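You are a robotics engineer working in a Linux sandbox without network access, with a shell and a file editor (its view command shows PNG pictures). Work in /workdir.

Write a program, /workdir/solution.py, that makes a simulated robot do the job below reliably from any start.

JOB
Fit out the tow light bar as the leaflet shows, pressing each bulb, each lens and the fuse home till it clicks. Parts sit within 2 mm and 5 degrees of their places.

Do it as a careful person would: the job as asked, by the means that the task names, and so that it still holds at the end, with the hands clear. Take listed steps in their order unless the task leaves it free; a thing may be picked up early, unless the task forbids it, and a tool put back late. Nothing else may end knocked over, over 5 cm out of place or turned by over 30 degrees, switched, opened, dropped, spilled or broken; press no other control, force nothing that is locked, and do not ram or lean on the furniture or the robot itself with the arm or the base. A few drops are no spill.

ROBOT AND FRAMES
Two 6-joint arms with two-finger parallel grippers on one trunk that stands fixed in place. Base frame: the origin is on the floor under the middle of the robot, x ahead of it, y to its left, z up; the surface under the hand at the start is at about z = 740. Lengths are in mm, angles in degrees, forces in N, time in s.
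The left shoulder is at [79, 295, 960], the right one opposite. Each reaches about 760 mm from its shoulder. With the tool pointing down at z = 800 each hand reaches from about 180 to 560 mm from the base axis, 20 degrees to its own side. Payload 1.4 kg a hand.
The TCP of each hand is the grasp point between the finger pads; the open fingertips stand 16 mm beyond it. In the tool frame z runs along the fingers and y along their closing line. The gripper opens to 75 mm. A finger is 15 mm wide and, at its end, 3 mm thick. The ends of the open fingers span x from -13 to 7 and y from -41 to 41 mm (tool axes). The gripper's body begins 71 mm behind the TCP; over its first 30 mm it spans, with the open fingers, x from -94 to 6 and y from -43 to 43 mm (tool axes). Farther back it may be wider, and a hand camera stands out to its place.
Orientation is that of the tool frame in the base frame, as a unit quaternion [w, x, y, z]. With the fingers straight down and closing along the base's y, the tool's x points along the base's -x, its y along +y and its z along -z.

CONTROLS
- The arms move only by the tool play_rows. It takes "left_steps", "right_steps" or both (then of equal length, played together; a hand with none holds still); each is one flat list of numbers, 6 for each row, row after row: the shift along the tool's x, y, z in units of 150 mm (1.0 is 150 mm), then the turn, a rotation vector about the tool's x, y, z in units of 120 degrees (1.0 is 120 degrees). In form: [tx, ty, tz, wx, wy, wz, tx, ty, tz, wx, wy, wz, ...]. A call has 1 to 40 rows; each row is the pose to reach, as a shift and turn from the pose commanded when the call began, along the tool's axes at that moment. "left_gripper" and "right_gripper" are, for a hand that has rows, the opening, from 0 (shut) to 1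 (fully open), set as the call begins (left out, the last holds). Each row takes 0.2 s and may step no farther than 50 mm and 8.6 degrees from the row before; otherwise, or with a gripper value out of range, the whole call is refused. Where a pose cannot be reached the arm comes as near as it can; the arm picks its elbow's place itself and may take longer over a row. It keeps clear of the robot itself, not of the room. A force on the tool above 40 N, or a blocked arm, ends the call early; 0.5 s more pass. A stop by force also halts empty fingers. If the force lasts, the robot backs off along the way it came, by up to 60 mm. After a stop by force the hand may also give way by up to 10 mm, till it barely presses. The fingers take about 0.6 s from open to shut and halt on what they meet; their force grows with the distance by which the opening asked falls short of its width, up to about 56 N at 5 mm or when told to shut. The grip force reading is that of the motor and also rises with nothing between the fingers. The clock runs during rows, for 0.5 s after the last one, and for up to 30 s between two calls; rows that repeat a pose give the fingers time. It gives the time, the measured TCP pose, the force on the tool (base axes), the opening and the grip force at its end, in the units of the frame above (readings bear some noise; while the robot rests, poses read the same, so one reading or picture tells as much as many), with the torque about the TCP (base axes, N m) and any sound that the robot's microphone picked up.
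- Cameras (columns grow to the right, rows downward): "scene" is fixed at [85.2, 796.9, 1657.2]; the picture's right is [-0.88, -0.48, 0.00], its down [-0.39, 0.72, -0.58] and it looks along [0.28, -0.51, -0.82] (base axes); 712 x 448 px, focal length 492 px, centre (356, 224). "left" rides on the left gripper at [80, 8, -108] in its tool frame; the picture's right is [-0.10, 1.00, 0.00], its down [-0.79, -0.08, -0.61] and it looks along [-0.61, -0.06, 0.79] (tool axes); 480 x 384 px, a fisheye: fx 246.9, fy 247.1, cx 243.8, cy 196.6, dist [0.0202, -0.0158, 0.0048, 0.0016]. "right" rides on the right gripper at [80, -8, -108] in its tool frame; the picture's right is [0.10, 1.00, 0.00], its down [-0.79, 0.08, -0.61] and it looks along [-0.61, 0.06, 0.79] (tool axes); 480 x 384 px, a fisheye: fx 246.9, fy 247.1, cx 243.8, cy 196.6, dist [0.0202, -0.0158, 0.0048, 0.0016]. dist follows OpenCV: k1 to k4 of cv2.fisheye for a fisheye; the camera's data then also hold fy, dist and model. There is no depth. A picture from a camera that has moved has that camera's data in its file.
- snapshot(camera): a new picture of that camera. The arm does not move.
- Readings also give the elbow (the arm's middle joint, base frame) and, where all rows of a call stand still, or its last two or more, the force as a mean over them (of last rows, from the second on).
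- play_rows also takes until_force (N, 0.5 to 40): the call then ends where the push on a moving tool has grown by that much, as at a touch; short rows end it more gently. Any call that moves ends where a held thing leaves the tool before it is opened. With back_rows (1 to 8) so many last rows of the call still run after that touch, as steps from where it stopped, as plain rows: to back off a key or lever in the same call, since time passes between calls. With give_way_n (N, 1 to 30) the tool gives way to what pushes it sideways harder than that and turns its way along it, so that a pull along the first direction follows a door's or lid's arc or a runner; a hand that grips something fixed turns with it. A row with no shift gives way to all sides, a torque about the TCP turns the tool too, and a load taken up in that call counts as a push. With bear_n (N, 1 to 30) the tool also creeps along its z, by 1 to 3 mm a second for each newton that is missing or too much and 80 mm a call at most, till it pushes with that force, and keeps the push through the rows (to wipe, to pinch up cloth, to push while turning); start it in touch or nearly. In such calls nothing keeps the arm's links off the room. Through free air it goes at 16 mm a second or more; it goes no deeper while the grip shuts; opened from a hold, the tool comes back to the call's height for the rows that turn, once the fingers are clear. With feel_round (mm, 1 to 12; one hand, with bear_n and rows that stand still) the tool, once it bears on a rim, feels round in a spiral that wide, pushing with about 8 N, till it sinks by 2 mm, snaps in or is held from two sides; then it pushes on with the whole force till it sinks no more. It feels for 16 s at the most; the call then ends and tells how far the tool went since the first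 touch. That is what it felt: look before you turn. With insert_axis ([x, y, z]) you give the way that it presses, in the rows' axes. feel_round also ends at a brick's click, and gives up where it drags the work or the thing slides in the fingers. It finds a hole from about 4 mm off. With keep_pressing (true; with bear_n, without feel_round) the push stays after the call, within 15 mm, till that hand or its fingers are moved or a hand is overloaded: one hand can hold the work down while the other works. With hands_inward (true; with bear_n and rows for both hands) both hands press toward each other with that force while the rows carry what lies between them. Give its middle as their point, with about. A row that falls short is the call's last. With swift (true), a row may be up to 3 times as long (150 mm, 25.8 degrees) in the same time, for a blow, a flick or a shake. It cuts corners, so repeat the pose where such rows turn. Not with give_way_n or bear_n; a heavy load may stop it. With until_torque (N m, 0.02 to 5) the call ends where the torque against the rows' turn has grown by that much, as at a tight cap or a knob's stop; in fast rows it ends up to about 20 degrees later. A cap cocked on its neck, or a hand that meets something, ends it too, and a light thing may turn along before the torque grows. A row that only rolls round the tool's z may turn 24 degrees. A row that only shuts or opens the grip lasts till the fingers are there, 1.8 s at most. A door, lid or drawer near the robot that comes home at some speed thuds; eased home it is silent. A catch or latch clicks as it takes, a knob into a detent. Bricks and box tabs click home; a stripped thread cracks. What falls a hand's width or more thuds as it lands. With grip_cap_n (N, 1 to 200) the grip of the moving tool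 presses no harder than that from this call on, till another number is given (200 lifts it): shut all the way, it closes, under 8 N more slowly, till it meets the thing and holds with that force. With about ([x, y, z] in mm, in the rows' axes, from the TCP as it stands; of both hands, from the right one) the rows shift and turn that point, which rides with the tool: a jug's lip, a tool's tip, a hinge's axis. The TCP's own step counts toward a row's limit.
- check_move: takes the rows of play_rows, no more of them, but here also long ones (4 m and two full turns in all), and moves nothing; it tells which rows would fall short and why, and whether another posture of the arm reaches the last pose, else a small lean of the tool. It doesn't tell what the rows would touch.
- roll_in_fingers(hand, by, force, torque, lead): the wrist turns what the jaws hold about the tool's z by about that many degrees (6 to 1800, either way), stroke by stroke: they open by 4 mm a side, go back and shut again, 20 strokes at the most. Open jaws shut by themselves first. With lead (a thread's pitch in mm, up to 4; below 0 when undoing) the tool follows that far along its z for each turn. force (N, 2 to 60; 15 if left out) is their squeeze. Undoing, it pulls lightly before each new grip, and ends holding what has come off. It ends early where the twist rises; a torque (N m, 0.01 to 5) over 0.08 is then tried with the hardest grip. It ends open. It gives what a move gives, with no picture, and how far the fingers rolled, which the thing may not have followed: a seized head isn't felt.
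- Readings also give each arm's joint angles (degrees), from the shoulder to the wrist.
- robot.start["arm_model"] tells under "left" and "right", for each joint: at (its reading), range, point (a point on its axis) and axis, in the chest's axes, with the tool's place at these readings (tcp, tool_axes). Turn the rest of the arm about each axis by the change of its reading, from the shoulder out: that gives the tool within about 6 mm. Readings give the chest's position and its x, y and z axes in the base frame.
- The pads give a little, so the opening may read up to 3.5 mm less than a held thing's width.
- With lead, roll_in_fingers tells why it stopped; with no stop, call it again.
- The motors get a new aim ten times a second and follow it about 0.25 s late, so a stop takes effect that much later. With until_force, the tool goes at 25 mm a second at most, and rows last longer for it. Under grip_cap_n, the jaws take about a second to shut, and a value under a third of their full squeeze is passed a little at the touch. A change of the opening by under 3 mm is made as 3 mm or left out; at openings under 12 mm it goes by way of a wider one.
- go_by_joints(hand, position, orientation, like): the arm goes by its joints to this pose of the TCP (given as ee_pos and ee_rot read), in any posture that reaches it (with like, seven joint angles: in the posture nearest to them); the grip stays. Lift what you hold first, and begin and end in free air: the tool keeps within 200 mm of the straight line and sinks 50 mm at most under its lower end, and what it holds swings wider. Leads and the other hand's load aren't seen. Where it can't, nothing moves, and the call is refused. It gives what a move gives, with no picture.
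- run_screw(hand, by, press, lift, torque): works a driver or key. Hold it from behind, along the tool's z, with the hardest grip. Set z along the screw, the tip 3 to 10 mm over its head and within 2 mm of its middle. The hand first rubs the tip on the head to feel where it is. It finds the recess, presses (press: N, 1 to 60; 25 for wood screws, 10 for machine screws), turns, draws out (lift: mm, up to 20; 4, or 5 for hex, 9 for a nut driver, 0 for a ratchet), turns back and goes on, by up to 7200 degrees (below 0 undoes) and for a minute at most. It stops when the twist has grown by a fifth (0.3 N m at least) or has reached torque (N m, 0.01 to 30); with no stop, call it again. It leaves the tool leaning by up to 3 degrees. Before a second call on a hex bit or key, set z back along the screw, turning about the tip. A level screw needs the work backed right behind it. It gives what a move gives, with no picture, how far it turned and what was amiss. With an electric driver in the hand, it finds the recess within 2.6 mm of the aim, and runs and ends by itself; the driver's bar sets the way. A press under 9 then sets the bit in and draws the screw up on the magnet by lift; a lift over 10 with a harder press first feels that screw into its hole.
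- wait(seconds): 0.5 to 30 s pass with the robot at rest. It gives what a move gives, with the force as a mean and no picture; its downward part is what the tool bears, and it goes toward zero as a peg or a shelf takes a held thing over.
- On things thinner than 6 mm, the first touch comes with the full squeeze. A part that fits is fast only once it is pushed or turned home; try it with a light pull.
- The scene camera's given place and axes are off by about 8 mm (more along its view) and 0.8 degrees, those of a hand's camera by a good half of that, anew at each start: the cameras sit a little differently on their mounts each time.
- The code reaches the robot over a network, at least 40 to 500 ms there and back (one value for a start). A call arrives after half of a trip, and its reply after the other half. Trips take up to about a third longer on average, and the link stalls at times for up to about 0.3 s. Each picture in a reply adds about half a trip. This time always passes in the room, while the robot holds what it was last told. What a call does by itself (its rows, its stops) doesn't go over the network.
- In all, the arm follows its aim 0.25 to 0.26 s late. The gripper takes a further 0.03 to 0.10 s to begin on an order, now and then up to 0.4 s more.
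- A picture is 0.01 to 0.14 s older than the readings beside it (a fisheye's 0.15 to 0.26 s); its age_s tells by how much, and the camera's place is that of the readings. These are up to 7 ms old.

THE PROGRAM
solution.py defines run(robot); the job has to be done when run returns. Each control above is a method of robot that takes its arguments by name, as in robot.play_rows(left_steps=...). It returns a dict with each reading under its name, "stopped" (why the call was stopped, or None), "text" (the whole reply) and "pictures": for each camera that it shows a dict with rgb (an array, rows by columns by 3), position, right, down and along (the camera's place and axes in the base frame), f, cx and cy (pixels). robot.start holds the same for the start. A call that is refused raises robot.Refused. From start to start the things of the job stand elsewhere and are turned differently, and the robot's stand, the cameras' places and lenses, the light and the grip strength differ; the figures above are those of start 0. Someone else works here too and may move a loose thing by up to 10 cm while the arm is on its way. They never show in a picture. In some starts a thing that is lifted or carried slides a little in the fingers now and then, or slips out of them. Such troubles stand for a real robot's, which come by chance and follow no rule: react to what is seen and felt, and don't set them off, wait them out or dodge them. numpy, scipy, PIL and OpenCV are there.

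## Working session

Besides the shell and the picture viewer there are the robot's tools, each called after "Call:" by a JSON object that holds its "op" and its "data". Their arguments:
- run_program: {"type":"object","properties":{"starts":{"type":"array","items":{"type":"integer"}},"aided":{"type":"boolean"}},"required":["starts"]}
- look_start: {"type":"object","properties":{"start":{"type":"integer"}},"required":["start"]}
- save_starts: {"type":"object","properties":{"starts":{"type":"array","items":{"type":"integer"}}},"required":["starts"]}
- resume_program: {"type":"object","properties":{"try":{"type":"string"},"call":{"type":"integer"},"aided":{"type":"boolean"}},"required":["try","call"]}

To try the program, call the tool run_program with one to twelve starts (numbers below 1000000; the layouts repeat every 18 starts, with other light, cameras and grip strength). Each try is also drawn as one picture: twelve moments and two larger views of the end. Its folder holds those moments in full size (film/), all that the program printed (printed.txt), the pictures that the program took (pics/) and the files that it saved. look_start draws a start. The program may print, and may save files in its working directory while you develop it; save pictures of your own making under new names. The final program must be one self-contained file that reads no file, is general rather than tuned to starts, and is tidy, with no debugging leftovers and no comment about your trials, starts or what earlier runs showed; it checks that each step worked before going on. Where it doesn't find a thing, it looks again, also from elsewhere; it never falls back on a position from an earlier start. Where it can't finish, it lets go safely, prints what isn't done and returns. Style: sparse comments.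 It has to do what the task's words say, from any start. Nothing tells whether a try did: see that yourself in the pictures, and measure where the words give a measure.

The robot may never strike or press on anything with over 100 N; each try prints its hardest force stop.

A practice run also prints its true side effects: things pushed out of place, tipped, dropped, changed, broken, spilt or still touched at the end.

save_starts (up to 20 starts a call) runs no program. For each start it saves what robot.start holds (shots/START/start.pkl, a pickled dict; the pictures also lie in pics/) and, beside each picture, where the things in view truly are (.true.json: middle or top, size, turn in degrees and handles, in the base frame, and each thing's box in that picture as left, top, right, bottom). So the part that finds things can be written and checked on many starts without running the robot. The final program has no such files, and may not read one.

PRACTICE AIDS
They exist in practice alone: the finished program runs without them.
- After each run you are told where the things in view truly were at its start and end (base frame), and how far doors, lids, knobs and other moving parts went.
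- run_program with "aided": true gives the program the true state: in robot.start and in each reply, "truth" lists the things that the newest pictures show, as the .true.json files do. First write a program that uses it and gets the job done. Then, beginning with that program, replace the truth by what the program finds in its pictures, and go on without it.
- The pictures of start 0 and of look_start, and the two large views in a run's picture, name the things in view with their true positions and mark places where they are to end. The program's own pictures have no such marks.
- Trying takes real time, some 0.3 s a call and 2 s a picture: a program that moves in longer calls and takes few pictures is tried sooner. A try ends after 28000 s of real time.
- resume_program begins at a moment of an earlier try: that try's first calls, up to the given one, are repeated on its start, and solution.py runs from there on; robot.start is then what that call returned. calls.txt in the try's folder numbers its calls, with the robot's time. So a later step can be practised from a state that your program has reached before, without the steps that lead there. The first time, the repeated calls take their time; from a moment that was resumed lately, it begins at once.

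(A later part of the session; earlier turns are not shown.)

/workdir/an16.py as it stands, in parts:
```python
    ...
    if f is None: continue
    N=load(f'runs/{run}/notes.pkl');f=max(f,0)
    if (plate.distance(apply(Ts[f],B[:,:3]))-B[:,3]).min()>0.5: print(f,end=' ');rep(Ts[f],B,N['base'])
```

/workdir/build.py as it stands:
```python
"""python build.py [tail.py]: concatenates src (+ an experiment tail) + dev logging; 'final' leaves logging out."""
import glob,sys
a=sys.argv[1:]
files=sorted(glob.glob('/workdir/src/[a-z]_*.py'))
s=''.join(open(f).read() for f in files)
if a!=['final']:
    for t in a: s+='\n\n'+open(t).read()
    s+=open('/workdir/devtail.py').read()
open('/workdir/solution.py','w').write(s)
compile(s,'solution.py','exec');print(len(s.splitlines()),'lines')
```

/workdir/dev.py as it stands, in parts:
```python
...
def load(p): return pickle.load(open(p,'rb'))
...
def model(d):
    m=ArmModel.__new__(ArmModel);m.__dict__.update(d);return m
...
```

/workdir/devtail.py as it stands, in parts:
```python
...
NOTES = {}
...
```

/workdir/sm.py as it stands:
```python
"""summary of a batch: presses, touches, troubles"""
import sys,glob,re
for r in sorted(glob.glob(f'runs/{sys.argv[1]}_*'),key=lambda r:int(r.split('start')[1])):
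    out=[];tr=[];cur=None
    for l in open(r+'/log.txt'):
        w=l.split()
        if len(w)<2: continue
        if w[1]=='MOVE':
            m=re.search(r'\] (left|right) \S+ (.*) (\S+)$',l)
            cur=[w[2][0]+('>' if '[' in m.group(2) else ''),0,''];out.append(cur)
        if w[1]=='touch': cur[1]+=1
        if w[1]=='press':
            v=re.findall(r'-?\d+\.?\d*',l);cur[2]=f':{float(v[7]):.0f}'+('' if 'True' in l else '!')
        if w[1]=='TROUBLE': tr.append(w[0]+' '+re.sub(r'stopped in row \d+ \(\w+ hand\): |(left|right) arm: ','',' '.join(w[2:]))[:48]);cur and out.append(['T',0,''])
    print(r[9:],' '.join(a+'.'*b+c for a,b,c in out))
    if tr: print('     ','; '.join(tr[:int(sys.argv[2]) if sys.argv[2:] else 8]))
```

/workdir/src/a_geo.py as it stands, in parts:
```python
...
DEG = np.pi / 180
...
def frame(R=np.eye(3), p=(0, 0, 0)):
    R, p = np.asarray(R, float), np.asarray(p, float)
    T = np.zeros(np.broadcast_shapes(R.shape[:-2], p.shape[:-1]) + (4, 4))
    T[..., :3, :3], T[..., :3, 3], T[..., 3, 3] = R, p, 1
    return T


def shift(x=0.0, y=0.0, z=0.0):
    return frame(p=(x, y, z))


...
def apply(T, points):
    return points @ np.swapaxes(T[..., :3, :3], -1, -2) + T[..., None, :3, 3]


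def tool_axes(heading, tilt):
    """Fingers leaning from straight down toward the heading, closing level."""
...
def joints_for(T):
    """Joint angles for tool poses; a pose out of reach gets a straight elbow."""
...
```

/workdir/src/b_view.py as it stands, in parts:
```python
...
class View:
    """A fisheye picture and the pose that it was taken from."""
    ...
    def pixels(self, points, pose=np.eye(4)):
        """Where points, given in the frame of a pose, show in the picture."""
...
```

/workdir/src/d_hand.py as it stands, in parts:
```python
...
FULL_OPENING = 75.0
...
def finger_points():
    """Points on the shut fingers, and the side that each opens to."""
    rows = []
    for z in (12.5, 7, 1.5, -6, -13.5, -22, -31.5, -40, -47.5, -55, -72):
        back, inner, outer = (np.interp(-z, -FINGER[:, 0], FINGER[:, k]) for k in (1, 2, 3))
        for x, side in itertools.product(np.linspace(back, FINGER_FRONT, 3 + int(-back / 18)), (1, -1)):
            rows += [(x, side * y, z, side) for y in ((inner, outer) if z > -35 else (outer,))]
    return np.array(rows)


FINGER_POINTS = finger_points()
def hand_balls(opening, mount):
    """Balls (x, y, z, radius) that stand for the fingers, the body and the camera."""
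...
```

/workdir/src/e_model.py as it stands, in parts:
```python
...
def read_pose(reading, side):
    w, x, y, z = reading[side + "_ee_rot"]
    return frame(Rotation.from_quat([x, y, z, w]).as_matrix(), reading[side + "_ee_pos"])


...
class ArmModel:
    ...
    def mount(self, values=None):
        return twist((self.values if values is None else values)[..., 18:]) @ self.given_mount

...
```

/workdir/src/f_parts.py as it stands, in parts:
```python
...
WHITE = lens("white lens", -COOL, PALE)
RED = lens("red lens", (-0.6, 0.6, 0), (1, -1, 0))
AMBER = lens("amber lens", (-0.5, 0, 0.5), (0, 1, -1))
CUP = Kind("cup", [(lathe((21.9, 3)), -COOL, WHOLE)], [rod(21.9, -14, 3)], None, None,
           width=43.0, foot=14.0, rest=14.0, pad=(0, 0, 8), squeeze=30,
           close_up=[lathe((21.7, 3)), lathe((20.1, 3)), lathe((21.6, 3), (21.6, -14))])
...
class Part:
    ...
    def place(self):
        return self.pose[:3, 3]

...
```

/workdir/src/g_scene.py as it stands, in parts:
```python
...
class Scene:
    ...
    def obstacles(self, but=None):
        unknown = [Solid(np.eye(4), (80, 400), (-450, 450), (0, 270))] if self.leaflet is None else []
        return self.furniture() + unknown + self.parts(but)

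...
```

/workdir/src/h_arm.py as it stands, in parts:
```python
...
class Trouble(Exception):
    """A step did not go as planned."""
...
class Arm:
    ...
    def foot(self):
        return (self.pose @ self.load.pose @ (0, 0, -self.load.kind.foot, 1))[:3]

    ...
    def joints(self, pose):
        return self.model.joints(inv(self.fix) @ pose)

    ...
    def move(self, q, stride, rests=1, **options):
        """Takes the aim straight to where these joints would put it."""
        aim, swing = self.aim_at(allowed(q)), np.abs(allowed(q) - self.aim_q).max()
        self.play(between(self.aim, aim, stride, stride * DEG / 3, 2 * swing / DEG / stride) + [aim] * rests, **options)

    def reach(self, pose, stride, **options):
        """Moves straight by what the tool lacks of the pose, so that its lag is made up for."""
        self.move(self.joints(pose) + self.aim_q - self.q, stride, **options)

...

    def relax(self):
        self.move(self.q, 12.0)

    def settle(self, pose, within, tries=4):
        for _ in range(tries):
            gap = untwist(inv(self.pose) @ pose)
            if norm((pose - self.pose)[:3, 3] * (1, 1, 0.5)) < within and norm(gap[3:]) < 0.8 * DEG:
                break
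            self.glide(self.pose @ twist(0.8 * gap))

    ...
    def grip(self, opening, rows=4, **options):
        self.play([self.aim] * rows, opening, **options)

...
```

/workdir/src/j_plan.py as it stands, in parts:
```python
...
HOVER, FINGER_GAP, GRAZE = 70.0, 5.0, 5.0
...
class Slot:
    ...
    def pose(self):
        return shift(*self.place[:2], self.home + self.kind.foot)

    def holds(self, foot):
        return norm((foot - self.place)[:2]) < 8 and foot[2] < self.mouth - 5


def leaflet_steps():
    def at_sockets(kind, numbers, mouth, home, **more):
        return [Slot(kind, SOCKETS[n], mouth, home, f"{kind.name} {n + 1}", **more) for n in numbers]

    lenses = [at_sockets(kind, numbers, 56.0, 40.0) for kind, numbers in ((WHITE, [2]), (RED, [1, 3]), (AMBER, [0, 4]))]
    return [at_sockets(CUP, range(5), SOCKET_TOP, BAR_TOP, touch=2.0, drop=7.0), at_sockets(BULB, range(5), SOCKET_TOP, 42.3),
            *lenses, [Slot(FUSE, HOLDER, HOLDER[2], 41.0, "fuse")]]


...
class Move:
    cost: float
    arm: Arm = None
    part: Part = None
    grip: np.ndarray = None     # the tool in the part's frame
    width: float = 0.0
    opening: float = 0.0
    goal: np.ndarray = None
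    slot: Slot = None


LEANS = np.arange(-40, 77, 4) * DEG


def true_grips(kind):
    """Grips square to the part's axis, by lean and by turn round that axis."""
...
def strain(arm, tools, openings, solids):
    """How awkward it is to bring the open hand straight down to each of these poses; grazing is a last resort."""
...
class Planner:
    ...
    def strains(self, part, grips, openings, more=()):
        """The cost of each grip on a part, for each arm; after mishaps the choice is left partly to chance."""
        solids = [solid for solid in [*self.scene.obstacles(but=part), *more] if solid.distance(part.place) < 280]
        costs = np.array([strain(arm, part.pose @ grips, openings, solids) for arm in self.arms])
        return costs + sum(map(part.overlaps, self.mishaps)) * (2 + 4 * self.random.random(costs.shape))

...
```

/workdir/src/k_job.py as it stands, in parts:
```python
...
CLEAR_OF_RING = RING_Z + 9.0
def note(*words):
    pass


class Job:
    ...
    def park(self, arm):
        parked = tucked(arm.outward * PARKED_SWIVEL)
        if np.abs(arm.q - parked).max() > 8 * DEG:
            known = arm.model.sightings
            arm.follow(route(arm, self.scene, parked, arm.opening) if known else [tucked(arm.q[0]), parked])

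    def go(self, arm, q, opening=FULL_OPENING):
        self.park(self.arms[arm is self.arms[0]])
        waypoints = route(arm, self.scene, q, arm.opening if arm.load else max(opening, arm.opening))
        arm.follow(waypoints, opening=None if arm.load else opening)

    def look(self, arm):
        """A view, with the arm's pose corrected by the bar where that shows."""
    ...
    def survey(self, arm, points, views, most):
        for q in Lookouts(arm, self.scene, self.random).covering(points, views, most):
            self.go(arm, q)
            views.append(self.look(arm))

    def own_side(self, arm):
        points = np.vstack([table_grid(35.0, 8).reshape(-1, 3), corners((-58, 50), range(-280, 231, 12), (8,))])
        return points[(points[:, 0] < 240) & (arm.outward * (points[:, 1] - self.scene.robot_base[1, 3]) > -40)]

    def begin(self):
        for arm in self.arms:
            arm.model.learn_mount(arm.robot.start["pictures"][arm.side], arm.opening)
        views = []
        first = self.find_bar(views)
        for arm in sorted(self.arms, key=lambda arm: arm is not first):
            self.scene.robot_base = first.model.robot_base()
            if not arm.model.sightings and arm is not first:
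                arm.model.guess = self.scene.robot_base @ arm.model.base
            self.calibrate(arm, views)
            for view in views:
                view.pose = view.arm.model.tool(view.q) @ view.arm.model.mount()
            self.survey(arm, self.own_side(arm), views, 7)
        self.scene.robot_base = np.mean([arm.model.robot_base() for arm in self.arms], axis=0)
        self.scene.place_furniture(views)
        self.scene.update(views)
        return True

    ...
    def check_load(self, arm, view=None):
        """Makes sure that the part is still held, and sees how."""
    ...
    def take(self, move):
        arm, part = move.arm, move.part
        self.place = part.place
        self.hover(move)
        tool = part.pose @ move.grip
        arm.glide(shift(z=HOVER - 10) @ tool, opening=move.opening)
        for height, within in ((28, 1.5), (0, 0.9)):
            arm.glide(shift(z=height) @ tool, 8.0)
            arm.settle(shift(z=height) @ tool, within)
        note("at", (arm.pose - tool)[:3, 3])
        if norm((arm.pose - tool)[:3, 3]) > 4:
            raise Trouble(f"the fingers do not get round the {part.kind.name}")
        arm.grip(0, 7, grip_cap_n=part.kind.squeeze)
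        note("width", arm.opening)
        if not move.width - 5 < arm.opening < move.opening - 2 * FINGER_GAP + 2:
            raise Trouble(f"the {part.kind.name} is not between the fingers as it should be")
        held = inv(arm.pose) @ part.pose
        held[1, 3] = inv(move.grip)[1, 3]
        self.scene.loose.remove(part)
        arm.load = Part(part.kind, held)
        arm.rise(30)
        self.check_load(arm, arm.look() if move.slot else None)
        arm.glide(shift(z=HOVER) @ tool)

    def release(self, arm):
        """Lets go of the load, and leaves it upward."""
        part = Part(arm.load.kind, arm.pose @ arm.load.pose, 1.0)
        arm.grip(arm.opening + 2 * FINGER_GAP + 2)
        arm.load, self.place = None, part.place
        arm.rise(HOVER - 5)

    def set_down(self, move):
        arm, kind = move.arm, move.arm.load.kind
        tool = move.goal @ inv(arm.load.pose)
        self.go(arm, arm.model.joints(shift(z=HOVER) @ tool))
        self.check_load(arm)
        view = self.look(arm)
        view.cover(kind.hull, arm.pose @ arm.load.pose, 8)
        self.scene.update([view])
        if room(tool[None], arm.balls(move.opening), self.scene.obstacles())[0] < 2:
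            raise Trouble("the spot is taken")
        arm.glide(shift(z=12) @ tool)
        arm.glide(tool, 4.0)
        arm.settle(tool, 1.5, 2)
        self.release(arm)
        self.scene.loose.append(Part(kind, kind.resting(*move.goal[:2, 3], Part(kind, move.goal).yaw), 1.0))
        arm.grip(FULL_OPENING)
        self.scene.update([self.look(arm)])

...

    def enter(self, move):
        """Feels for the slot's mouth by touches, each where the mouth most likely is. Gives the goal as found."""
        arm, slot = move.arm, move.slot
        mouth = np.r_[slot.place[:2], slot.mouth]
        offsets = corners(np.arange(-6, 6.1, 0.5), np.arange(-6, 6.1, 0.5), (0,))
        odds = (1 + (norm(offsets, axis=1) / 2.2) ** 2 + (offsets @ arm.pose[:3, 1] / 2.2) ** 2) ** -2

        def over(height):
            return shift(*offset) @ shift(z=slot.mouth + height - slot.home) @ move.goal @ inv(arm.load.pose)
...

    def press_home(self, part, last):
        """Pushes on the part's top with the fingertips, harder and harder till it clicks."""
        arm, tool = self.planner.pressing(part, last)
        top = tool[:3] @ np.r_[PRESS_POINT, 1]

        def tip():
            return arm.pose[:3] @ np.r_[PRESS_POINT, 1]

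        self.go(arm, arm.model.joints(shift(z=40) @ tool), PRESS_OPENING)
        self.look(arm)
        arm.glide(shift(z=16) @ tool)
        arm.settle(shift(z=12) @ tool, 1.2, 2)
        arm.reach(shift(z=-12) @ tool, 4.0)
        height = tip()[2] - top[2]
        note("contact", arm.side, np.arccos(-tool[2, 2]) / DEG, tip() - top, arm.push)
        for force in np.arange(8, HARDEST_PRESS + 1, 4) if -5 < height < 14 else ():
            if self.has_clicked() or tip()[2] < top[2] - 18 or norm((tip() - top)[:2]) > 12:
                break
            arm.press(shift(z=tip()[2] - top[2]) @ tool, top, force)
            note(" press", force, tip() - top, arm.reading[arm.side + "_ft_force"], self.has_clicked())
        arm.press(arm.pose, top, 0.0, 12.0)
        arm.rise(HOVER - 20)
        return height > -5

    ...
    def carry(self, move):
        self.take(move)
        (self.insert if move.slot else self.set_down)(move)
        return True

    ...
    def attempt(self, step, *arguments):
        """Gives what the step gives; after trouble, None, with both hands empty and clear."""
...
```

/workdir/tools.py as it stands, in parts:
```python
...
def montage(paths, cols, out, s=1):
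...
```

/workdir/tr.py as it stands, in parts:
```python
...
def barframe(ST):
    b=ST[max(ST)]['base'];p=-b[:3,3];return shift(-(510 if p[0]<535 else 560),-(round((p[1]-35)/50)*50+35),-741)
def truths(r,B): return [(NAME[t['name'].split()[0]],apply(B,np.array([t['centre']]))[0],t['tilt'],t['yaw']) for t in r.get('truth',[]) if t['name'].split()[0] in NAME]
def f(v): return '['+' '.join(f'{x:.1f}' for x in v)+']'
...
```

View /workdir/v/a.png

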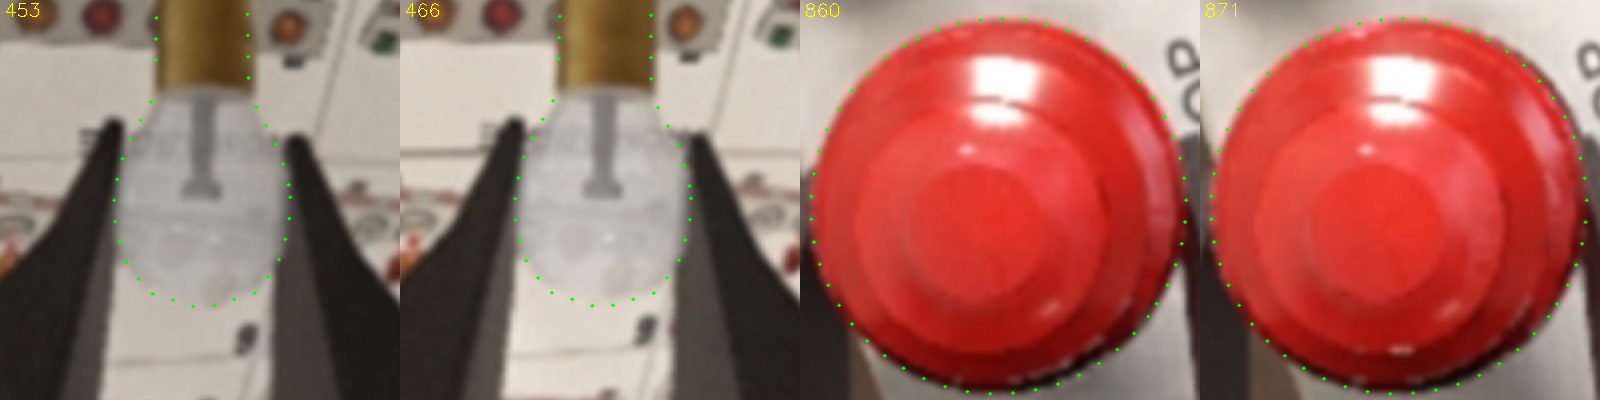

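```bash
cd /workdir; python tr.py 019_start3 428 440 705 712 1202 1207 | cut -c1-140; python tr.py 019_start17 455 462 559 564 615 619 | cut -c1-140
```

```text
428 r [-0.6 0.1 79.5] [0.2 0.1] true  [1 2 79] 7 F [-0.5 -0.4 0.1] w 23.8   
429 r [0.3 -1.4 78.0] [-0.3 -0.1] true  [1 1 78] 7 F [0.5 0.7 0.2] w 23.8   
430 r [2.4 0.2 77.8] [-0.1 -0.6] true  [4 2 78] 8 F [-1.0 -0.7 0.9] w 23.8   
431 r [3.6 0.7 77.6] [-0.0 -1.0] true  [5 2 78] 8 F [-1.9 -0.2 0.8] w 23.8   
432 r [3.5 0.9 77.5] [0.1 -1.1] true  [5 2 78] 8 F [-0.9 -1.0 3.3] w 23.8   
433 r [3.6 0.5 77.3] [0.1 -1.0] true  [5 2 78] 8 F [-1.7 -0.4 2.7] w 23.8   
434 r [3.0 1.0 77.1] [0.2 -0.9] true  [5 2 78] 8 F [-0.8 -0.7 2.8] w 23.8   
435 r [2.9 1.1 76.8] [0.2 -0.6] true  [5 2 78] 8 F [-0.7 -1.6 4.0] w 23.8   
436 r [2.1 0.8 76.7] [0.0 -1.0] true  [4 2 78] 8 F [0.0 -0.8 5.6] w 23.8   
437 r [0.3 -0.3 78.6] [-0.1 0.1] true  [1 1 78] 7 F [0.3 0.2 -0.4] w 23.8   
438 r [-1.7 -0.9 86.6] [-0.2 0.5] true  [0 1 86] 6 F [0.6 -0.2 -0.6] w 23.8   
439 snapshot held 0.61 [-0.1 -0.0 0.2] [0.2 0.9 -0.1]
440 r [2.6 0.9 90.0] [-0.2 -0.7] true  [4 2 90] 8 F [0.2 0.4 0.6] w 23.8   

705 l [0.5 -1.2 68.9] [-0.1 -0.3] true  [0 1 69] 2 F [1.6 -2.0 0.1] w 24.1   end 45.30 [0.6 -1.3 46.1] 0.10
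706 l [-3.4 2.7 61.2] [0.6 1.8] true  [0 0 66] 0 F [0.7 -0.6 1.9] w 36.0   
707 l [-13.9 11.8 70.6]  true bul [0 0 66] 0 F [0.4 -0.9 1.1] w 36.0   
708 l [-14.2 11.3 70.3]  true bul [0 0 66] 0 F [-0.3 0.0 -0.3] w 36.0   TROUBLE left arm: held back
709 l [-14.2 11.3 70.4]  true bul [0 0 66] 0 F [-0.2 -0.7 -0.1] w 36.0   
710 l [-14.0 11.5 70.4]  true bul [0 0 66] 0 F [0.9 0.1 1.0] w 45.9   
711 l [-14.9 12.0 99.8]  true bul [0 0 66] 0 F [-0.2 -0.1 0.5] w 45.9   
712 l [-15.6 12.3 134.0]  true bul [0 0 66] 0 F [-0.5 -0.7 -0.7] w 45.9   

1202 r [-4.0 -0.1 79.7]  true fus [-1 0 56] 4 F [-0.1 0.2 26.7] w 4.6 SNAP  
1203 r [-1.7 0.3 86.6]  true fus [-1 0 56] 3 F [1.0 0.0 3.7] w 4.6   
1204 r [-6.1 -0.6 93.7]  true fus [-1 0 56] 3 F [0.6 0.1 -0.8] w 4.6   
1205 r [-6.5 -0.6 91.7]  true fus [-1 0 56] 3 F [0.8 -1.0 -0.5] w 4.6   TROUBLE right arm: held back
1206 l [-329.3 584.3 230.6]  true amb [0 170 68] 0 F [-0.6 -0.6 -0.5] w 5.9   
1207 r [-8.5 -0.7 89.0]  true fus [-1 0 56] 3 F [0.6 -0.1 -0.1] w 4.6   

455 r [-82.5 99.7 88.4]  true bul [-67 106 10] 79 F [-0.3 0.2 0.1] w 74.8   
456 snapshot bar 143 0.55 [0.4 -0.4 -0.1] | hover 2.73 34.78 | take [-0.2 -0.6 0.2] 2.73 34.78
457 r [-78.3 100.9 77.9]  true bul [-67 106 10] 79 F [0.1 0.6 -0.1] w 40.3   
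458 r [-79.3 98.6 48.4]  true bul [-67 106 10] 79 F [0.0 0.0 0.6] w 35.4   
459 r [-79.9 98.7 44.8]  true bul [-67 106 10] 79 F [-0.8 0.0 0.7] w 35.4   
460 r [-79.8 99.0 17.3]  true bul [-67 106 10] 79 F [1.1 -0.4 0.6] w 35.4   at [0.0 -0.1 0.1]
461 r [-80.4 98.7 17.3]  true bul [-67 105 10] 80 F [-0.1 1.1 1.1] w 28.1   width 28.10 | TROUBLE the bulb is not be
462 l [-368.9 797.1 229.9]  true red [-66 482 27] 0 F [0.5 -0.3 -1.4] w 36.0   

559 r [-78.4 96.8 13.6]  true bul [-67 103 10] 79 F [-0.7 0.6 3.3] w 34.8   at [-1.8 -1.1 -3.1]
560 r [-68.1 101.1 11.3]  true  [-69 101 10] 79 F [-1.7 0.7 3.8] w 26.7   width 26.70
561 r [-72.3 95.1 16.7]  true  [-73 94 14] 78 F [0.5 0.6 -2.1] w 26.7   
562 r [-73.8 95.2 16.3]  true  [-74 93 14] 78 F [0.6 0.1 -0.4] w 26.7   TROUBLE right arm: held back
563 l [-369.1 798.4 231.1]  true red [-66 482 27] 0 F [-0.1 -0.6 -0.3] w 36.0   
564 r [-76.1 94.3 14.7]  true  [-77 92 12] 77 F [0.8 -0.4 0.5] w 26.7   

615 l [-2.6 2.3 62.6] [0.6 1.8] true  [0 0 66] 0 F [-1.6 1.2 0.7] w 36.0   
616 l [-9.1 8.9 73.8]  true bul [0 0 66] 0 F [-2.3 2.1 -0.2] w 36.0   
617 l [-10.4 11.5 72.2]  true bul [0 0 66] 0 F [1.4 -1.9 -0.7] w 36.0   TROUBLE left arm: held back
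618 l [-12.0 15.1 69.6]  true bul [0 0 66] 0 F [-1.4 1.9 -0.5] w 36.0   
619 l [-12.5 14.7 70.4]  true bul [0 0 66] 0 F [-0.1 0.3 -0.5] w 46.1   
```

```bash
cd /workdir; cat > an33.py <<'E'
from tr import *
run=sys.argv[1];S,L=load(f'runs/{run}/calls.pkl');ST=load(f'runs/{run}/states.pkl')
for a,b in zip(sys.argv[2::2],sys.argv[3::2]):
  for k in range(int(a),int(b)+1):
    n,kw,r=L[k-1]
    if n!='play_rows': continue
    side='left' if 'left_steps' in kw else 'right';s=ST[k][side];T=read_pose(r,side)
    print(k,len(kw[side+'_steps'])//6,'q',f(s['q']/DEG),'aim-q',f((joints_for(inv(s['base'])@s['aim'])-s['q'])/DEG),'aim-read',f((s['aim']-T)[:3,3]),'Tq',f(100*np.array(r[side+'_torque'])))
  print()
E
python an33.py 019_start3 703 711 1201 1207; python an33.py 019_start17 557 564 613 618
```

```text
703 4 q [-38.2 42.6 -86.3 18.2 -10.4 1.9] aim-q [0.0 -0.5 -0.2 -3.0 0.2 0.0] aim-read [-7.6 7.2 -16.9] Tq [-3.0 -5.0 -2.0]
704 4 q [-38.1 42.5 -85.9 17.4 -10.6 2.0] aim-q [-0.1 -0.7 -0.6 -2.7 0.3 -0.0] aim-read [-9.4 7.8 -20.0] Tq [-6.0 -7.0 0.0]
705 4 q [-38.2 42.1 -86.2 18.2 -10.4 1.8] aim-q [-0.0 -0.7 -0.7 -2.9 0.3 0.0] aim-read [-10.0 9.1 -21.0] Tq [-7.0 -4.0 -5.0]
706 4 q [-38.2 42.1 -86.1 16.0 -10.3 1.9] aim-q [-0.0 -0.6 -0.8 -0.7 0.3 -0.0] aim-read [-6.1 5.5 -13.6] Tq [-1.0 -1.0 2.0]
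707 5 q [-38.2 43.7 -86.4 12.4 -10.3 1.8] aim-q [0.0 0.7 -0.3 -0.3 0.3 -0.0] aim-read [-0.1 1.0 3.7] Tq [0.0 -2.0 0.0]
708 2 q [-38.3 43.7 -86.4 12.4 -10.3 1.9] aim-q [0.1 0.1 -0.0 0.0 -0.0 -0.1] aim-read [0.3 0.5 0.3] Tq [0.0 -1.0 1.0]
709 2 q [-38.3 43.7 -86.4 12.4 -10.3 1.9] aim-q [-0.0 -0.0 -0.0 0.0 -0.0 -0.0] aim-read [0.0 -0.0 -0.1] Tq [-1.0 0.0 2.0]
710 4 q [-38.2 43.7 -86.3 12.3 -10.5 1.9] aim-q [-0.1 0.0 -0.1 0.1 0.2 0.0] aim-read [-0.2 -0.2 -0.1] Tq [0.0 -1.0 0.0]
711 6 q [-38.3 48.0 -85.7 7.2 -10.3 1.9] aim-q [0.0 0.6 0.3 -0.5 -0.1 -0.0] aim-read [0.7 -0.7 5.5] Tq [-6.0 -3.0 0.0]

1201 5 q [4.6 47.6 -66.2 -58.6 0.7 3.6] aim-q [-0.0 -7.0 -4.3 0.4 -0.1 -0.1] aim-read [-44.6 -4.1 -66.4] Tq [-2.0 9.0 0.0]
1202 5 q [4.7 46.8 -66.3 -57.9 0.6 3.5] aim-q [-0.1 -7.6 -5.1 -0.3 0.0 0.0] aim-read [-55.0 -4.8 -71.7] Tq [6.0 4.0 0.0]
1203 10 q [4.8 47.5 -65.8 -58.3 0.4 3.5] aim-q [-0.1 -0.7 -0.5 0.5 0.2 -0.1] aim-read [-2.3 -0.4 -7.0] Tq [2.0 1.0 0.0]
1204 5 q [4.6 47.6 -64.3 -61.5 0.5 3.6] aim-q [0.0 0.6 0.3 -0.1 0.1 -0.1] aim-read [2.5 0.6 6.1] Tq [1.0 1.0 -1.0]
1205 2 q [4.7 47.7 -64.9 -60.8 0.5 3.5] aim-q [-0.0 -0.1 0.6 -0.7 0.0 0.1] aim-read [0.4 -0.1 2.0] Tq [4.0 1.0 -1.0]
1206 2 q [64.8 83.8 -85.1 -79.0 0.0 -0.1] aim-q [0.1 -0.2 0.1 0.2 -0.1 -0.0] aim-read [0.1 1.4 -0.5] Tq [-1.0 1.0 0.0]
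1207 2 q [4.7 47.7 -65.5 -60.4 0.4 3.5] aim-q [-0.0 -0.0 0.7 -0.4 0.1 -0.0] aim-read [2.0 0.1 2.7] Tq [3.0 2.0 2.0]

557 2 q [25.0 49.4 -89.8 -20.9 -9.2 23.0] aim-q [-0.3 -1.8 0.0 -0.4 -0.8 0.0] aim-read [-5.2 -8.0 -14.0] Tq [3.0 -4.0 5.0]
558 2 q [25.1 49.3 -89.9 -20.9 -9.5 23.4] aim-q [-0.4 -1.8 -0.1 -0.8 -1.1 -0.2] aim-read [-6.7 -10.5 -15.0] Tq [3.0 0.0 2.0]
559 2 q [25.0 48.8 -89.6 -22.1 -9.8 23.2] aim-q [-0.4 -1.3 -0.4 -0.1 -1.0 -0.2] aim-read [-4.6 -8.8 -11.3] Tq [7.0 4.0 0.0]
560 7 q [25.1 49.0 -90.0 -22.7 -10.0 23.1] aim-q [-0.5 -1.5 -0.1 0.6 -0.8 -0.1] aim-read [-0.7 -7.4 -11.0] Tq [6.0 -1.0 1.0]
561 5 q [24.8 49.9 -89.6 -25.7 -10.5 23.0] aim-q [-0.2 0.3 0.3 0.0 -0.4 0.0] aim-read [4.0 -1.4 3.5] Tq [3.0 1.0 -1.0]
562 2 q [24.9 50.1 -90.0 -25.4 -10.5 23.0] aim-q [-0.1 -0.2 0.4 -0.3 0.0 0.0] aim-read [1.5 -0.1 0.4] Tq [-1.0 1.0 0.0]
563 2 q [65.6 82.6 -83.9 -78.6 -0.2 0.5] aim-q [-0.1 0.2 -0.5 0.3 0.0 -0.1] aim-read [0.2 -1.3 -1.2] Tq [-3.0 1.0 0.0]
564 2 q [24.9 50.2 -90.5 -25.2 -10.5 23.0] aim-q [-0.0 -0.1 0.5 -0.2 0.0 -0.0] aim-read [2.3 0.9 1.6] Tq [-1.0 1.0 0.0]

613 4 q [-46.5 14.1 -26.5 -13.2 2.3 1.1] aim-q [-0.1 -2.0 2.3 -3.3 -0.1 -0.4] aim-read [-5.5 2.4 -17.9] Tq [-3.0 -3.0 0.0]
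614 2 q [-46.5 13.3 -24.9 -14.6 2.4 0.8] aim-q [-0.2 -2.0 2.0 -3.0 -0.1 -0.2] aim-read [-6.0 2.4 -18.9] Tq [-2.0 -2.0 4.0]
615 4 q [-46.5 13.2 -24.6 -16.5 2.3 0.8] aim-q [-0.2 -1.9 1.8 -1.1 -0.0 -0.2] aim-read [-2.6 -0.6 -12.5] Tq [2.0 -1.0 1.0]
616 5 q [-46.5 13.9 -24.0 -19.7 2.3 0.8] aim-q [-0.1 -0.6 1.7 -0.5 -0.0 -0.3] aim-read [0.8 -3.5 3.6] Tq [-1.0 -5.0 -2.0]
617 2 q [-46.4 15.0 -26.5 -18.4 2.2 0.7] aim-q [-0.1 -1.1 2.5 -1.3 0.0 0.1] aim-read [1.3 -2.6 1.6] Tq [1.0 2.0 -1.0]
618 2 q [-46.3 16.0 -28.8 -17.6 2.3 0.7] aim-q [-0.1 -1.0 2.3 -0.9 -0.0 -0.0] aim-read [1.6 -3.6 2.7] Tq [-1.0 -1.0 0.0]
```

```bash
cd /workdir; python - <<'E'
def sub(path,a,b,n=1):
    s=open(path).read();assert s.count(a)>=1,(path,a);open(path,'w').write(s.replace(a,b,n))
def span(path,a,b,new):
    s=open(path).read();i=s.index(a);j=s.index(b,i);open(path,'w').write(s[:i]+new+s[j:])
sub('src/d_hand.py','''            rows += [(x, side * y, z, side) for y in ((inner, outer) if z > -35 else (outer,))]''','''            rows += [(x, side * y, z, side) for y in (inner, outer)]''')
sub('src/d_hand.py',"for z in (12.5, 7, 1.5, -6, -13.5, -22, -31.5, -40, -47.5, -55, -72):","for z in (12.5, 7, 1.5, -6, -13.5, -22, -31.5, -37, -42, -47.5, -55, -72):")
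span('src/h_arm.py','    def reach(self','    def relax(','''    def reach(self, pose, stride, carry=np.inf, **options):
        """Moves straight by what the tool lacks of the pose, so that its lag is made up for, as far as carry."""
        lag = norm((self.aim - read_pose(self.reading, self.side))[:3, 3])
        self.move(self.joints(pose) + (self.aim_q - self.q) * min(1, carry / (lag + 1e-6)), stride, **options)

    def glide(self, pose, stride=12.0, carry=8.0, **options):
        self.reach(pose, stride, carry, **options)
        if norm(self.pose[:3, 3] - pose[:3, 3]) > 14:
            self.relax()
            raise Trouble(f"{self.side} arm: held back")

    def rise(self, height):
        """Straight up, at first only so far that nothing is torn if the hand is caught."""
        start = self.pose
        self.glide(shift(z=22) @ start, 6.0, 0.0)
        self.glide(shift(z=height) @ start)

''')
sub('src/j_plan.py',"at_sockets(kind, numbers, 56.0, 40.0) for kind, numbers in","at_sockets(kind, numbers, 56.0, 40.0, touch=2.5)\n              for kind, numbers in")
p='src/k_job.py'
sub(p,"if not move.width - 5 < arm.opening < move.opening - 2 * FINGER_GAP + 2:","if not move.width - 5 < arm.opening < (move.width + 2 if move.slot else move.opening - 4):")
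sub(p,'''        part = Part(arm.load.kind, arm.pose @ arm.load.pose, 1.0)
        arm.grip(arm.opening + 2 * FINGER_GAP + 2)
        arm.load, self.place = None, part.place
''','''        self.check_load(arm)
        arm.relax()
        arm.grip(arm.opening + 2 * FINGER_GAP + 2)
        arm.load = None
''')
span(p,'    def enter(self','    def press_home(','''    def lower(self, move, offset):
        """Lowers the load at an offset from its slot till it is deep enough or held up. Gives the way of its foot."""
        arm, slot = move.arm, move.slot
        fingers = hand_balls(arm.opening, arm.model.mount())[:len(FINGER_POINTS), :3]
        depth = max(slot.home + slot.drop, CLEAR_OF_RING - apply(move.tool_at(0), fingers)[:, 2].min())
        arm.glide(shift(*offset) @ move.tool_at(slot.mouth + 6), 5.0)
        arm.settle(shift(*offset) @ move.tool_at(slot.mouth + 4), 0.7)
        trail = [arm.foot]
        while len(trail) < 15 and trail[-1][2] > depth + 1.5:
            if trail[-1][2] < slot.mouth - 3:
                offset = (trail[-1] - slot.place)[:2]
            arm.reach(shift(*offset) @ move.tool_at(max(trail[-1][2] - 4, depth - 1)), 2.0)
            trail.append(arm.foot)
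            note(" step", offset, arm.foot - slot.place * (1, 1, 0), arm.reading[arm.side + "_ft_force"])
            if arm.push > slot.touch and trail[-1][2] > trail[-2][2] - 2:
                break
        return np.array(trail), trail[-1][2] <= depth + 1.5

    def insert(self, move):
        """Feels for the slot's mouth by touches, each where the mouth most likely is, and lets go once the load is in."""
        arm, slot = move.arm, move.slot
        self.go(arm, arm.model.joints(move.tool_at(slot.home + HOVER)))
        if slot.kind.width < 50:
            arm.glide(move.tool_at(slot.mouth + 18))
        self.check_load(arm, self.look(arm))
        if slot.kind.width > 50:
            arm.settle(move.tool_at(slot.home + 55), 1.5)
        offsets = np.array(list(itertools.product(np.arange(-6, 6.1, 0.5), repeat=2)))
        odds = (1 + (norm(offsets, axis=1) / 2.2) ** 2 + (offsets @ arm.pose[:2, 1] / 2.2) ** 2) ** -2

        def nearness(points):
            return np.exp(-0.5 * (norm(offsets[:, None] - points, axis=-1).min(axis=1) / 1.1) ** 2)

        for _ in range(9):
            offset = offsets[np.argmax(odds)]
            trail, deep = self.lower(move, offset)
            if not deep and slot.holds(arm.foot):
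                self.check_load(arm, arm.look())
                deep = (arm.pose @ arm.load.pose)[2, 2] > np.cos(6 * DEG)
            if deep:
                note("end", arm.foot - slot.place * (1, 1, 0), arm.push)
                return self.release(arm)
            note("touch", offset, arm.foot - slot.place * (1, 1, 0), arm.push)
            contacts = trail[trail[:, 2] < max(trail[-1, 2], slot.mouth) + 1] - slot.place
            odds *= (1 - 0.9 * nearness(contacts[:, :2])) * (1 - 0.4 * nearness(offset[None]))
            arm.glide(shift(z=slot.mouth + 12 - arm.foot[2]) @ arm.pose, 6.0, 0.0)
            self.check_load(arm, arm.look())
        raise Trouble(f"{slot.name} does not go in")

''')
sub('src/j_plan.py','''    slot: Slot = None

''','''    slot: Slot = None

    def tool_at(self, height):
        """The pose of the tool that has the foot of its load at this height over the slot."""
        return shift(z=height - self.slot.home) @ self.goal @ inv(self.arm.load.pose)

''')
E
cat > x6.py <<'E'
def run(robot):
    job = Job(robot)
    job.begin()
    rnd = np.random.default_rng(int(abs(robot.start['left_ee_pos'][0])*10))
    out = NOTES['drops'] = []
    def drop(move):
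        job.take(move)
        arm = move.arm
        kind = arm.load.kind
        for _ in range(200):
            spots = job.planner.spots(kind)
            spot = spots[rnd.integers(len(spots))] if _ % 20 == 0 else spot
            tool = frame(tool_axes(rnd.uniform(-1.2, 1.2), rnd.uniform(-20, 75) * DEG), spot[:3, 3] + (0, 0, rnd.uniform(80, 110)))
            if np.isfinite(strain(arm, (shift(z=-20) @ tool)[None], 75., job.scene.obstacles()))[0]: break
        job.go(arm, arm.model.joints(tool))
        P = arm.pose @ arm.load.pose
        arm.grip(FULL_OPENING, 10)
        arm.load = None
        job.go(arm, arm.model.joints(frame(tool_axes(np.arctan2(tool[1,2],tool[0,2]) if tool[2,2]>-.99 and tool[0,2]>0 else 0., 15 * DEG), spot[:3, 3] + (0, 0, 130))))
        job.look(arm)
        out.append((kind.name, P, len(robot.log)))
        job.scene.loose.append(Part(kind, spot, 1.0)); done.append(job.scene.loose[-1])
    done = []
    for kind in (CUP, WHITE, RED, CUP, AMBER, CUP, RED, CUP, AMBER):
        parts = [p for p in job.scene.loose if p.kind is kind and p not in done and not any(norm(p.place[:2]-o[1][:2,3])<90 for o in out)]
        best = None
        for part in parts[:3]:
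            grips, widths, openings, rough = job.planner.rough[kind]
            lean = np.arctan2(-grips[:, 2, 0], -grips[:, 2, 2])
            c = job.planner.strains(part, grips, openings) + rough + 6 * lean
            a, n = np.unravel_index(c.argmin(), c.shape)
            if best is None or c[a, n] < best.cost: best = Move(c[a, n], job.arms[a], part, grips[n], widths[n], openings[n])
        if best and np.isfinite(best.cost):
            best.cost += 10
            job.attempt(drop, best)
    NOTES['search'] = len(robot.log)
    views = []
    for arm in job.arms:
        job.survey(arm, job.own_side(arm), views, 9)
    for arm in job.arms: job.park(arm)
E
python build.py x6.py
```

```text
1809 lines
```

Call:
{"op": "run_program", "data": {"starts": [4,9,10,23], "aided": true}}

```text
start 4: the program ran to its end; ended at 503 s after 259 calls; force stops 0; side effects: none; picture: runs/020_start4/film.png
truly, at the start (base frame, mm): reflector cup middle [590.0, 261.0, 748.0], turned 26.0 degrees; reflector cup middle [226.0, 335.0, 748.0], turned -3.0 degrees; reflector cup middle [559.0, -602.0, 748.0], turned -105.0 degrees; reflector cup middle [505.0, 261.0, 748.0], turned 133.0 degrees; reflector cup middle [618.0, -343.0, 748.0], turned 136.0 degrees; push-in bulb middle [357.0, 296.0, 751.0], turned -51.0 degrees; amber beehive lens middle [482.0, -383.0, 768.0], turned -11.0 degrees; push-in bulb middle [427.0, 123.0, 751.0], turned -97.0 degrees; red beehive lens middle [284.0, -149.0, 768.0], turned -130.0 degrees; push-in bulb middle [344.0, 136.0, 751.0], turned 93.0 degrees; white beehive lens middle [282.0, -264.0, 768.0], turned 21.0 degrees; push-in bulb middle [434.0, -131.0, 751.0], turned 93.0 degrees; red beehive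 lens middle [411.0, -304.0, 768.0], turned -80.0 degrees; push-in bulb middle [444.0, -69.0, 751.0], turned -95.0 degrees; amber beehive lens middle [341.0, 224.0, 768.0], turned 148.0 degrees; green fuse middle [296.0, -363.0, 744.0], turned -29.0 degrees
truly, at the end (base frame, mm): reflector cup middle [539.0, 322.0, 749.0], turned -165.0 degrees; reflector cup middle [296.0, 211.0, 748.0], turned 1.0 degrees; reflector cup middle [559.0, -602.0, 748.0], turned -105.0 degrees; reflector cup middle [290.0, -19.0, 748.0], turned 16.0 degrees; reflector cup middle [290.0, 26.0, 749.0], turned -83.0 degrees; push-in bulb middle [357.0, 296.0, 751.0], turned -51.0 degrees; amber beehive lens middle [406.0, 194.0, 763.0], turned -10.0 degrees; push-in bulb middle [427.0, 123.0, 751.0], turned -97.0 degrees; red beehive lens middle [286.0, -150.0, 768.0], turned -130.0 degrees; push-in bulb middle [344.0, 136.0, 751.0], turned 93.0 degrees; white beehive lens middle [335.0, -32.0, 763.0], turned -179.0 degrees; push-in bulb middle [434.0, -131.0, 751.0], turned 93.0 degrees; red beehive lens middle [411.0, -304.0, 768.0], turned -80.0 degrees; push-in bulb middle [444.0, -69.0, 751.0], turned -95.0 degrees; amber beehive lens middle [333.0, 225.0, 769.0], turned -47.0 degrees; green fuse middle [296.0, -363.0, 744.0], turned -29.0 degrees

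start 9: the program ran to its end; ended at 463 s after 240 calls; force stops 0; side effects: none; picture: runs/020_start9/film.png
truly, at the start (base frame, mm): reflector cup middle [336.0, 501.0, 748.0], turned 96.0 degrees; reflector cup middle [398.0, 377.0, 748.0], turned 148.0 degrees; reflector cup middle [503.0, -269.0, 748.0], turned 52.0 degrees; reflector cup middle [623.0, 543.0, 748.0], turned 37.0 degrees; reflector cup middle [685.0, -355.0, 748.0], turned 7.0 degrees; push-in bulb middle [492.0, 44.0, 751.0], turned -48.0 degrees; amber beehive lens middle [267.0, -218.0, 768.0], turned 85.0 degrees; push-in bulb middle [392.0, 133.0, 751.0], turned 25.0 degrees; red beehive lens middle [612.0, 395.0, 768.0], turned 24.0 degrees; push-in bulb middle [398.0, 269.0, 751.0], turned -176.0 degrees; white beehive lens middle [398.0, -306.0, 768.0], turned 163.0 degrees; push-in bulb middle [349.0, -167.0, 751.0], turned 135.0 degrees; red beehive lens middle [455.0, -181.0, 768.0], turned 8.0 degrees; push-in bulb middle [602.0, -242.0, 751.0], turned 13.0 degrees; amber beehive lens middle [292.0, 199.0, 768.0], turned -144.0 degrees; green fuse middle [331.0, -49.0, 744.0], turned -61.0 degrees
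truly, at the end (base frame, mm):

start 10: the program ran to its end; ended at 528 s after 266 calls; force stops 0; side effects: none; picture: runs/020_start10/film.png
truly, at the start (base frame, mm): reflector cup middle [663.0, 480.0, 748.0], turned -118.0 degrees; reflector cup middle [517.0, 601.0, 748.0], turned 6.0 degrees; reflector cup middle [427.0, -243.0, 748.0], turned -81.0 degrees; reflector cup middle [286.0, 483.0, 748.0], turned -115.0 degrees; reflector cup middle [685.0, -177.0, 748.0], turned 137.0 degrees; push-in bulb middle [435.0, 451.0, 751.0], turned -57.0 degrees; amber beehive lens middle [589.0, -313.0, 768.0], turned 42.0 degrees; push-in bulb middle [311.0, 59.0, 751.0], turned -152.0 degrees; red beehive lens middle [312.0, 226.0, 768.0], turned -61.0 degrees; push-in bulb middle [392.0, -154.0, 751.0], turned -170.0 degrees; white beehive lens middle [308.0, -242.0, 768.0], turned -101.0 degrees; push-in bulb middle [243.0, 102.0, 751.0], turned 123.0 degrees; red beehive lens middle [488.0, -175.0, 768.0], turned -178.0 degrees; push-in bulb middle [383.0, 361.0, 751.0], turned -87.0 degrees; amber beehive lens middle [526.0, 404.0, 768.0], turned -122.0 degrees; green fuse middle [299.0, -63.0, 744.0], turned 150.0 degrees
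truly, at the end (base frame, mm): reflector cup middle [663.0, 480.0, 748.0], turned -118.0 degrees; reflector cup middle [338.0, 301.0, 749.0], turned -127.0 degrees; reflector cup middle [254.0, 266.0, 749.0], turned -109.0 degrees; reflector cup middle [220.0, 206.0, 748.0], turned 116.0 degrees; reflector cup middle [486.0, -235.0, 748.0], turned 150.0 degrees; push-in bulb middle [435.0, 451.0, 751.0], turned -57.0 degrees; amber beehive lens middle [344.0, -262.0, 763.0], turned 58.0 degrees; push-in bulb middle [311.0, 59.0, 751.0], turned -145.0 degrees; red beehive lens middle [337.0, -46.0, 763.0], turned 40.0 degrees; push-in bulb middle [392.0, -154.0, 751.0], turned -170.0 degrees; push-in bulb middle [243.0, 102.0, 751.0], turned 123.0 degrees; red beehive lens middle [338.0, -326.0, 768.0], turned -63.0 degrees; push-in bulb middle [383.0, 361.0, 751.0], turned -87.0 degrees; amber beehive lens middle [259.0, -184.0, 763.0], turned 17.0 degrees; green fuse middle [298.0, -64.0, 744.0], turned 148.0 degrees

start 23: the program ran to its end; ended at 461 s after 237 calls; force stops 0; side effects: none; picture: runs/020_start23/film.png
truly, at the start (base frame, mm): reflector cup middle [301.0, 120.0, 748.0], turned -136.0 degrees; reflector cup middle [250.0, 298.0, 748.0], turned 86.0 degrees; reflector cup middle [319.0, -305.0, 748.0], turned 146.0 degrees; reflector cup middle [626.0, 257.0, 748.0], turned 90.0 degrees; reflector cup middle [323.0, -214.0, 748.0], turned 75.0 degrees; push-in bulb middle [258.0, 202.0, 751.0], turned 50.0 degrees; amber beehive lens middle [417.0, -480.0, 768.0], turned -15.0 degrees; push-in bulb middle [422.0, 118.0, 751.0], turned -74.0 degrees; red beehive lens middle [306.0, -115.0, 768.0], turned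 -8.0 degrees; push-in bulb middle [442.0, -332.0, 751.0], turned 121.0 degrees; white beehive lens middle [396.0, -401.0, 768.0], turned -9.0 degrees; push-in bulb middle [563.0, -134.0, 751.0], turned -108.0 degrees; red beehive lens middle [576.0, -431.0, 768.0], turned 80.0 degrees; push-in bulb middle [436.0, 43.0, 751.0], turned 113.0 degrees; amber beehive lens middle [452.0, 352.0, 768.0], turned -156.0 degrees; green fuse middle [586.0, -201.0, 744.0], turned -1.0 degrees
truly, at the end (base frame, mm): reflector cup middle [312.0, 98.0, 749.0], turned -115.0 degrees; reflector cup middle [349.0, 245.0, 748.0], turned 22.0 degrees; reflector cup middle [319.0, -305.0, 748.0], turned 146.0 degrees; reflector cup middle [626.0, 257.0, 748.0], turned 90.0 degrees; reflector cup middle [323.0, -214.0, 748.0], turned 75.0 degrees; push-in bulb middle [258.0, 202.0, 751.0], turned 50.0 degrees; amber beehive lens middle [365.0, 192.0, 763.0], turned 24.0 degrees; push-in bulb middle [422.0, 118.0, 751.0], turned -74.0 degrees; red beehive lens middle [306.0, -125.0, 768.0], turned -9.0 degrees; push-in bulb middle [442.0, -332.0, 751.0], turned 121.0 degrees; white beehive lens middle [365.0, 105.0, 768.0], turned 26.0 degrees; push-in bulb middle [563.0, -134.0, 751.0], turned -108.0 degrees; red beehive lens middle [567.0, -428.0, 768.0], turned 79.0 degrees; push-in bulb middle [436.0, 43.0, 751.0], turned 113.0 degrees; amber beehive lens middle [193.0, -125.0, 763.0], turned 15.0 degrees; green fuse middle [586.0, -201.0, 744.0], turned -1.0 degrees
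```

```bash
cd /workdir; cat > an34.py <<'E'
from tr import *
import glob
ims=[]
for run in sorted(glob.glob('runs/020_*')):
    S,L=load(run+'/calls.pkl');ST=load(run+'/states.pkl');B=barframe(ST);N=load(run+'/notes.pkl');o=[]
    for name,P,k in N['drops']:
        T=[t for t in truths(L[k-1][2],B) if t[0]==name]
        if not T: o.append(f'{name[:3]} unseen');continue
        t=min(T,key=lambda t:norm(t[1]-P[:3,3]));o.append(f'{name[:3]} {np.arccos(P[2,2])/DEG:.0f}->{t[2]} d{norm((t[1]-P[:3,3])[:2]):.0f}')
        side=L[k-1][1]['camera'];s=ST[k][side];pic=L[k-1][2]['pictures'][side];v=View(pic,s['pose']@s['mount'])
        u=v.pixels(t[1][None])[0].astype(int)
        if t[2]>20 or name=='cup':
            im=np.pad(pic['rgb'][...,::-1],((200,200),(200,200),(0,0)))[u[1]+150:u[1]+250,u[0]+150:u[0]+250]
            im=cv2.resize(im,None,fx=2,fy=2,interpolation=cv2.INTER_CUBIC);cv2.putText(im,f'{name[:3]} {t[2]} y{t[3]}',(3,14),0,.5,(0,255,255));ims.append(im)
    print(run[9:],'; '.join(o))
montage(ims,6,'v/a.png')
E
python an34.py; python sm.py 020 | grep '^  '
```

```text
start10 cup 17->0 d29; whi 31->109 d99; red 14->105 d130; cup unseen; amb unseen; cup 53->180 d53; red 40->0 d29; cup 25->0 d66; amb 63->105 d45
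start23 cup 33->0 d77; whi 80->0 d147; amb 52->105 d66; cup 42->180 d98; amb 105->105 d85
start4 cup 17->0 d23; whi 26->105 d146; cup 82->180 d79; amb 22->180 d116; cup 30->0 d72; cup 40->180 d94; amb 110->105 d84
start9 cup 39->166 d85; amb 18->105 d131; cup 109->90 d13; red 70->0 d157; cup unseen
      115 held back; 176 held back
      78 left hand out of reach, approached as far as the; 91 the held thing left the tool; the commanded pose; 93 in recovery: lost the white lens; 98 the red lens is no longer there; 192 held back
      102 the red lens is no longer there; 119 held back; 161 the red lens is no longer there; 168 the arm was blocked; the commanded pose is now t
```

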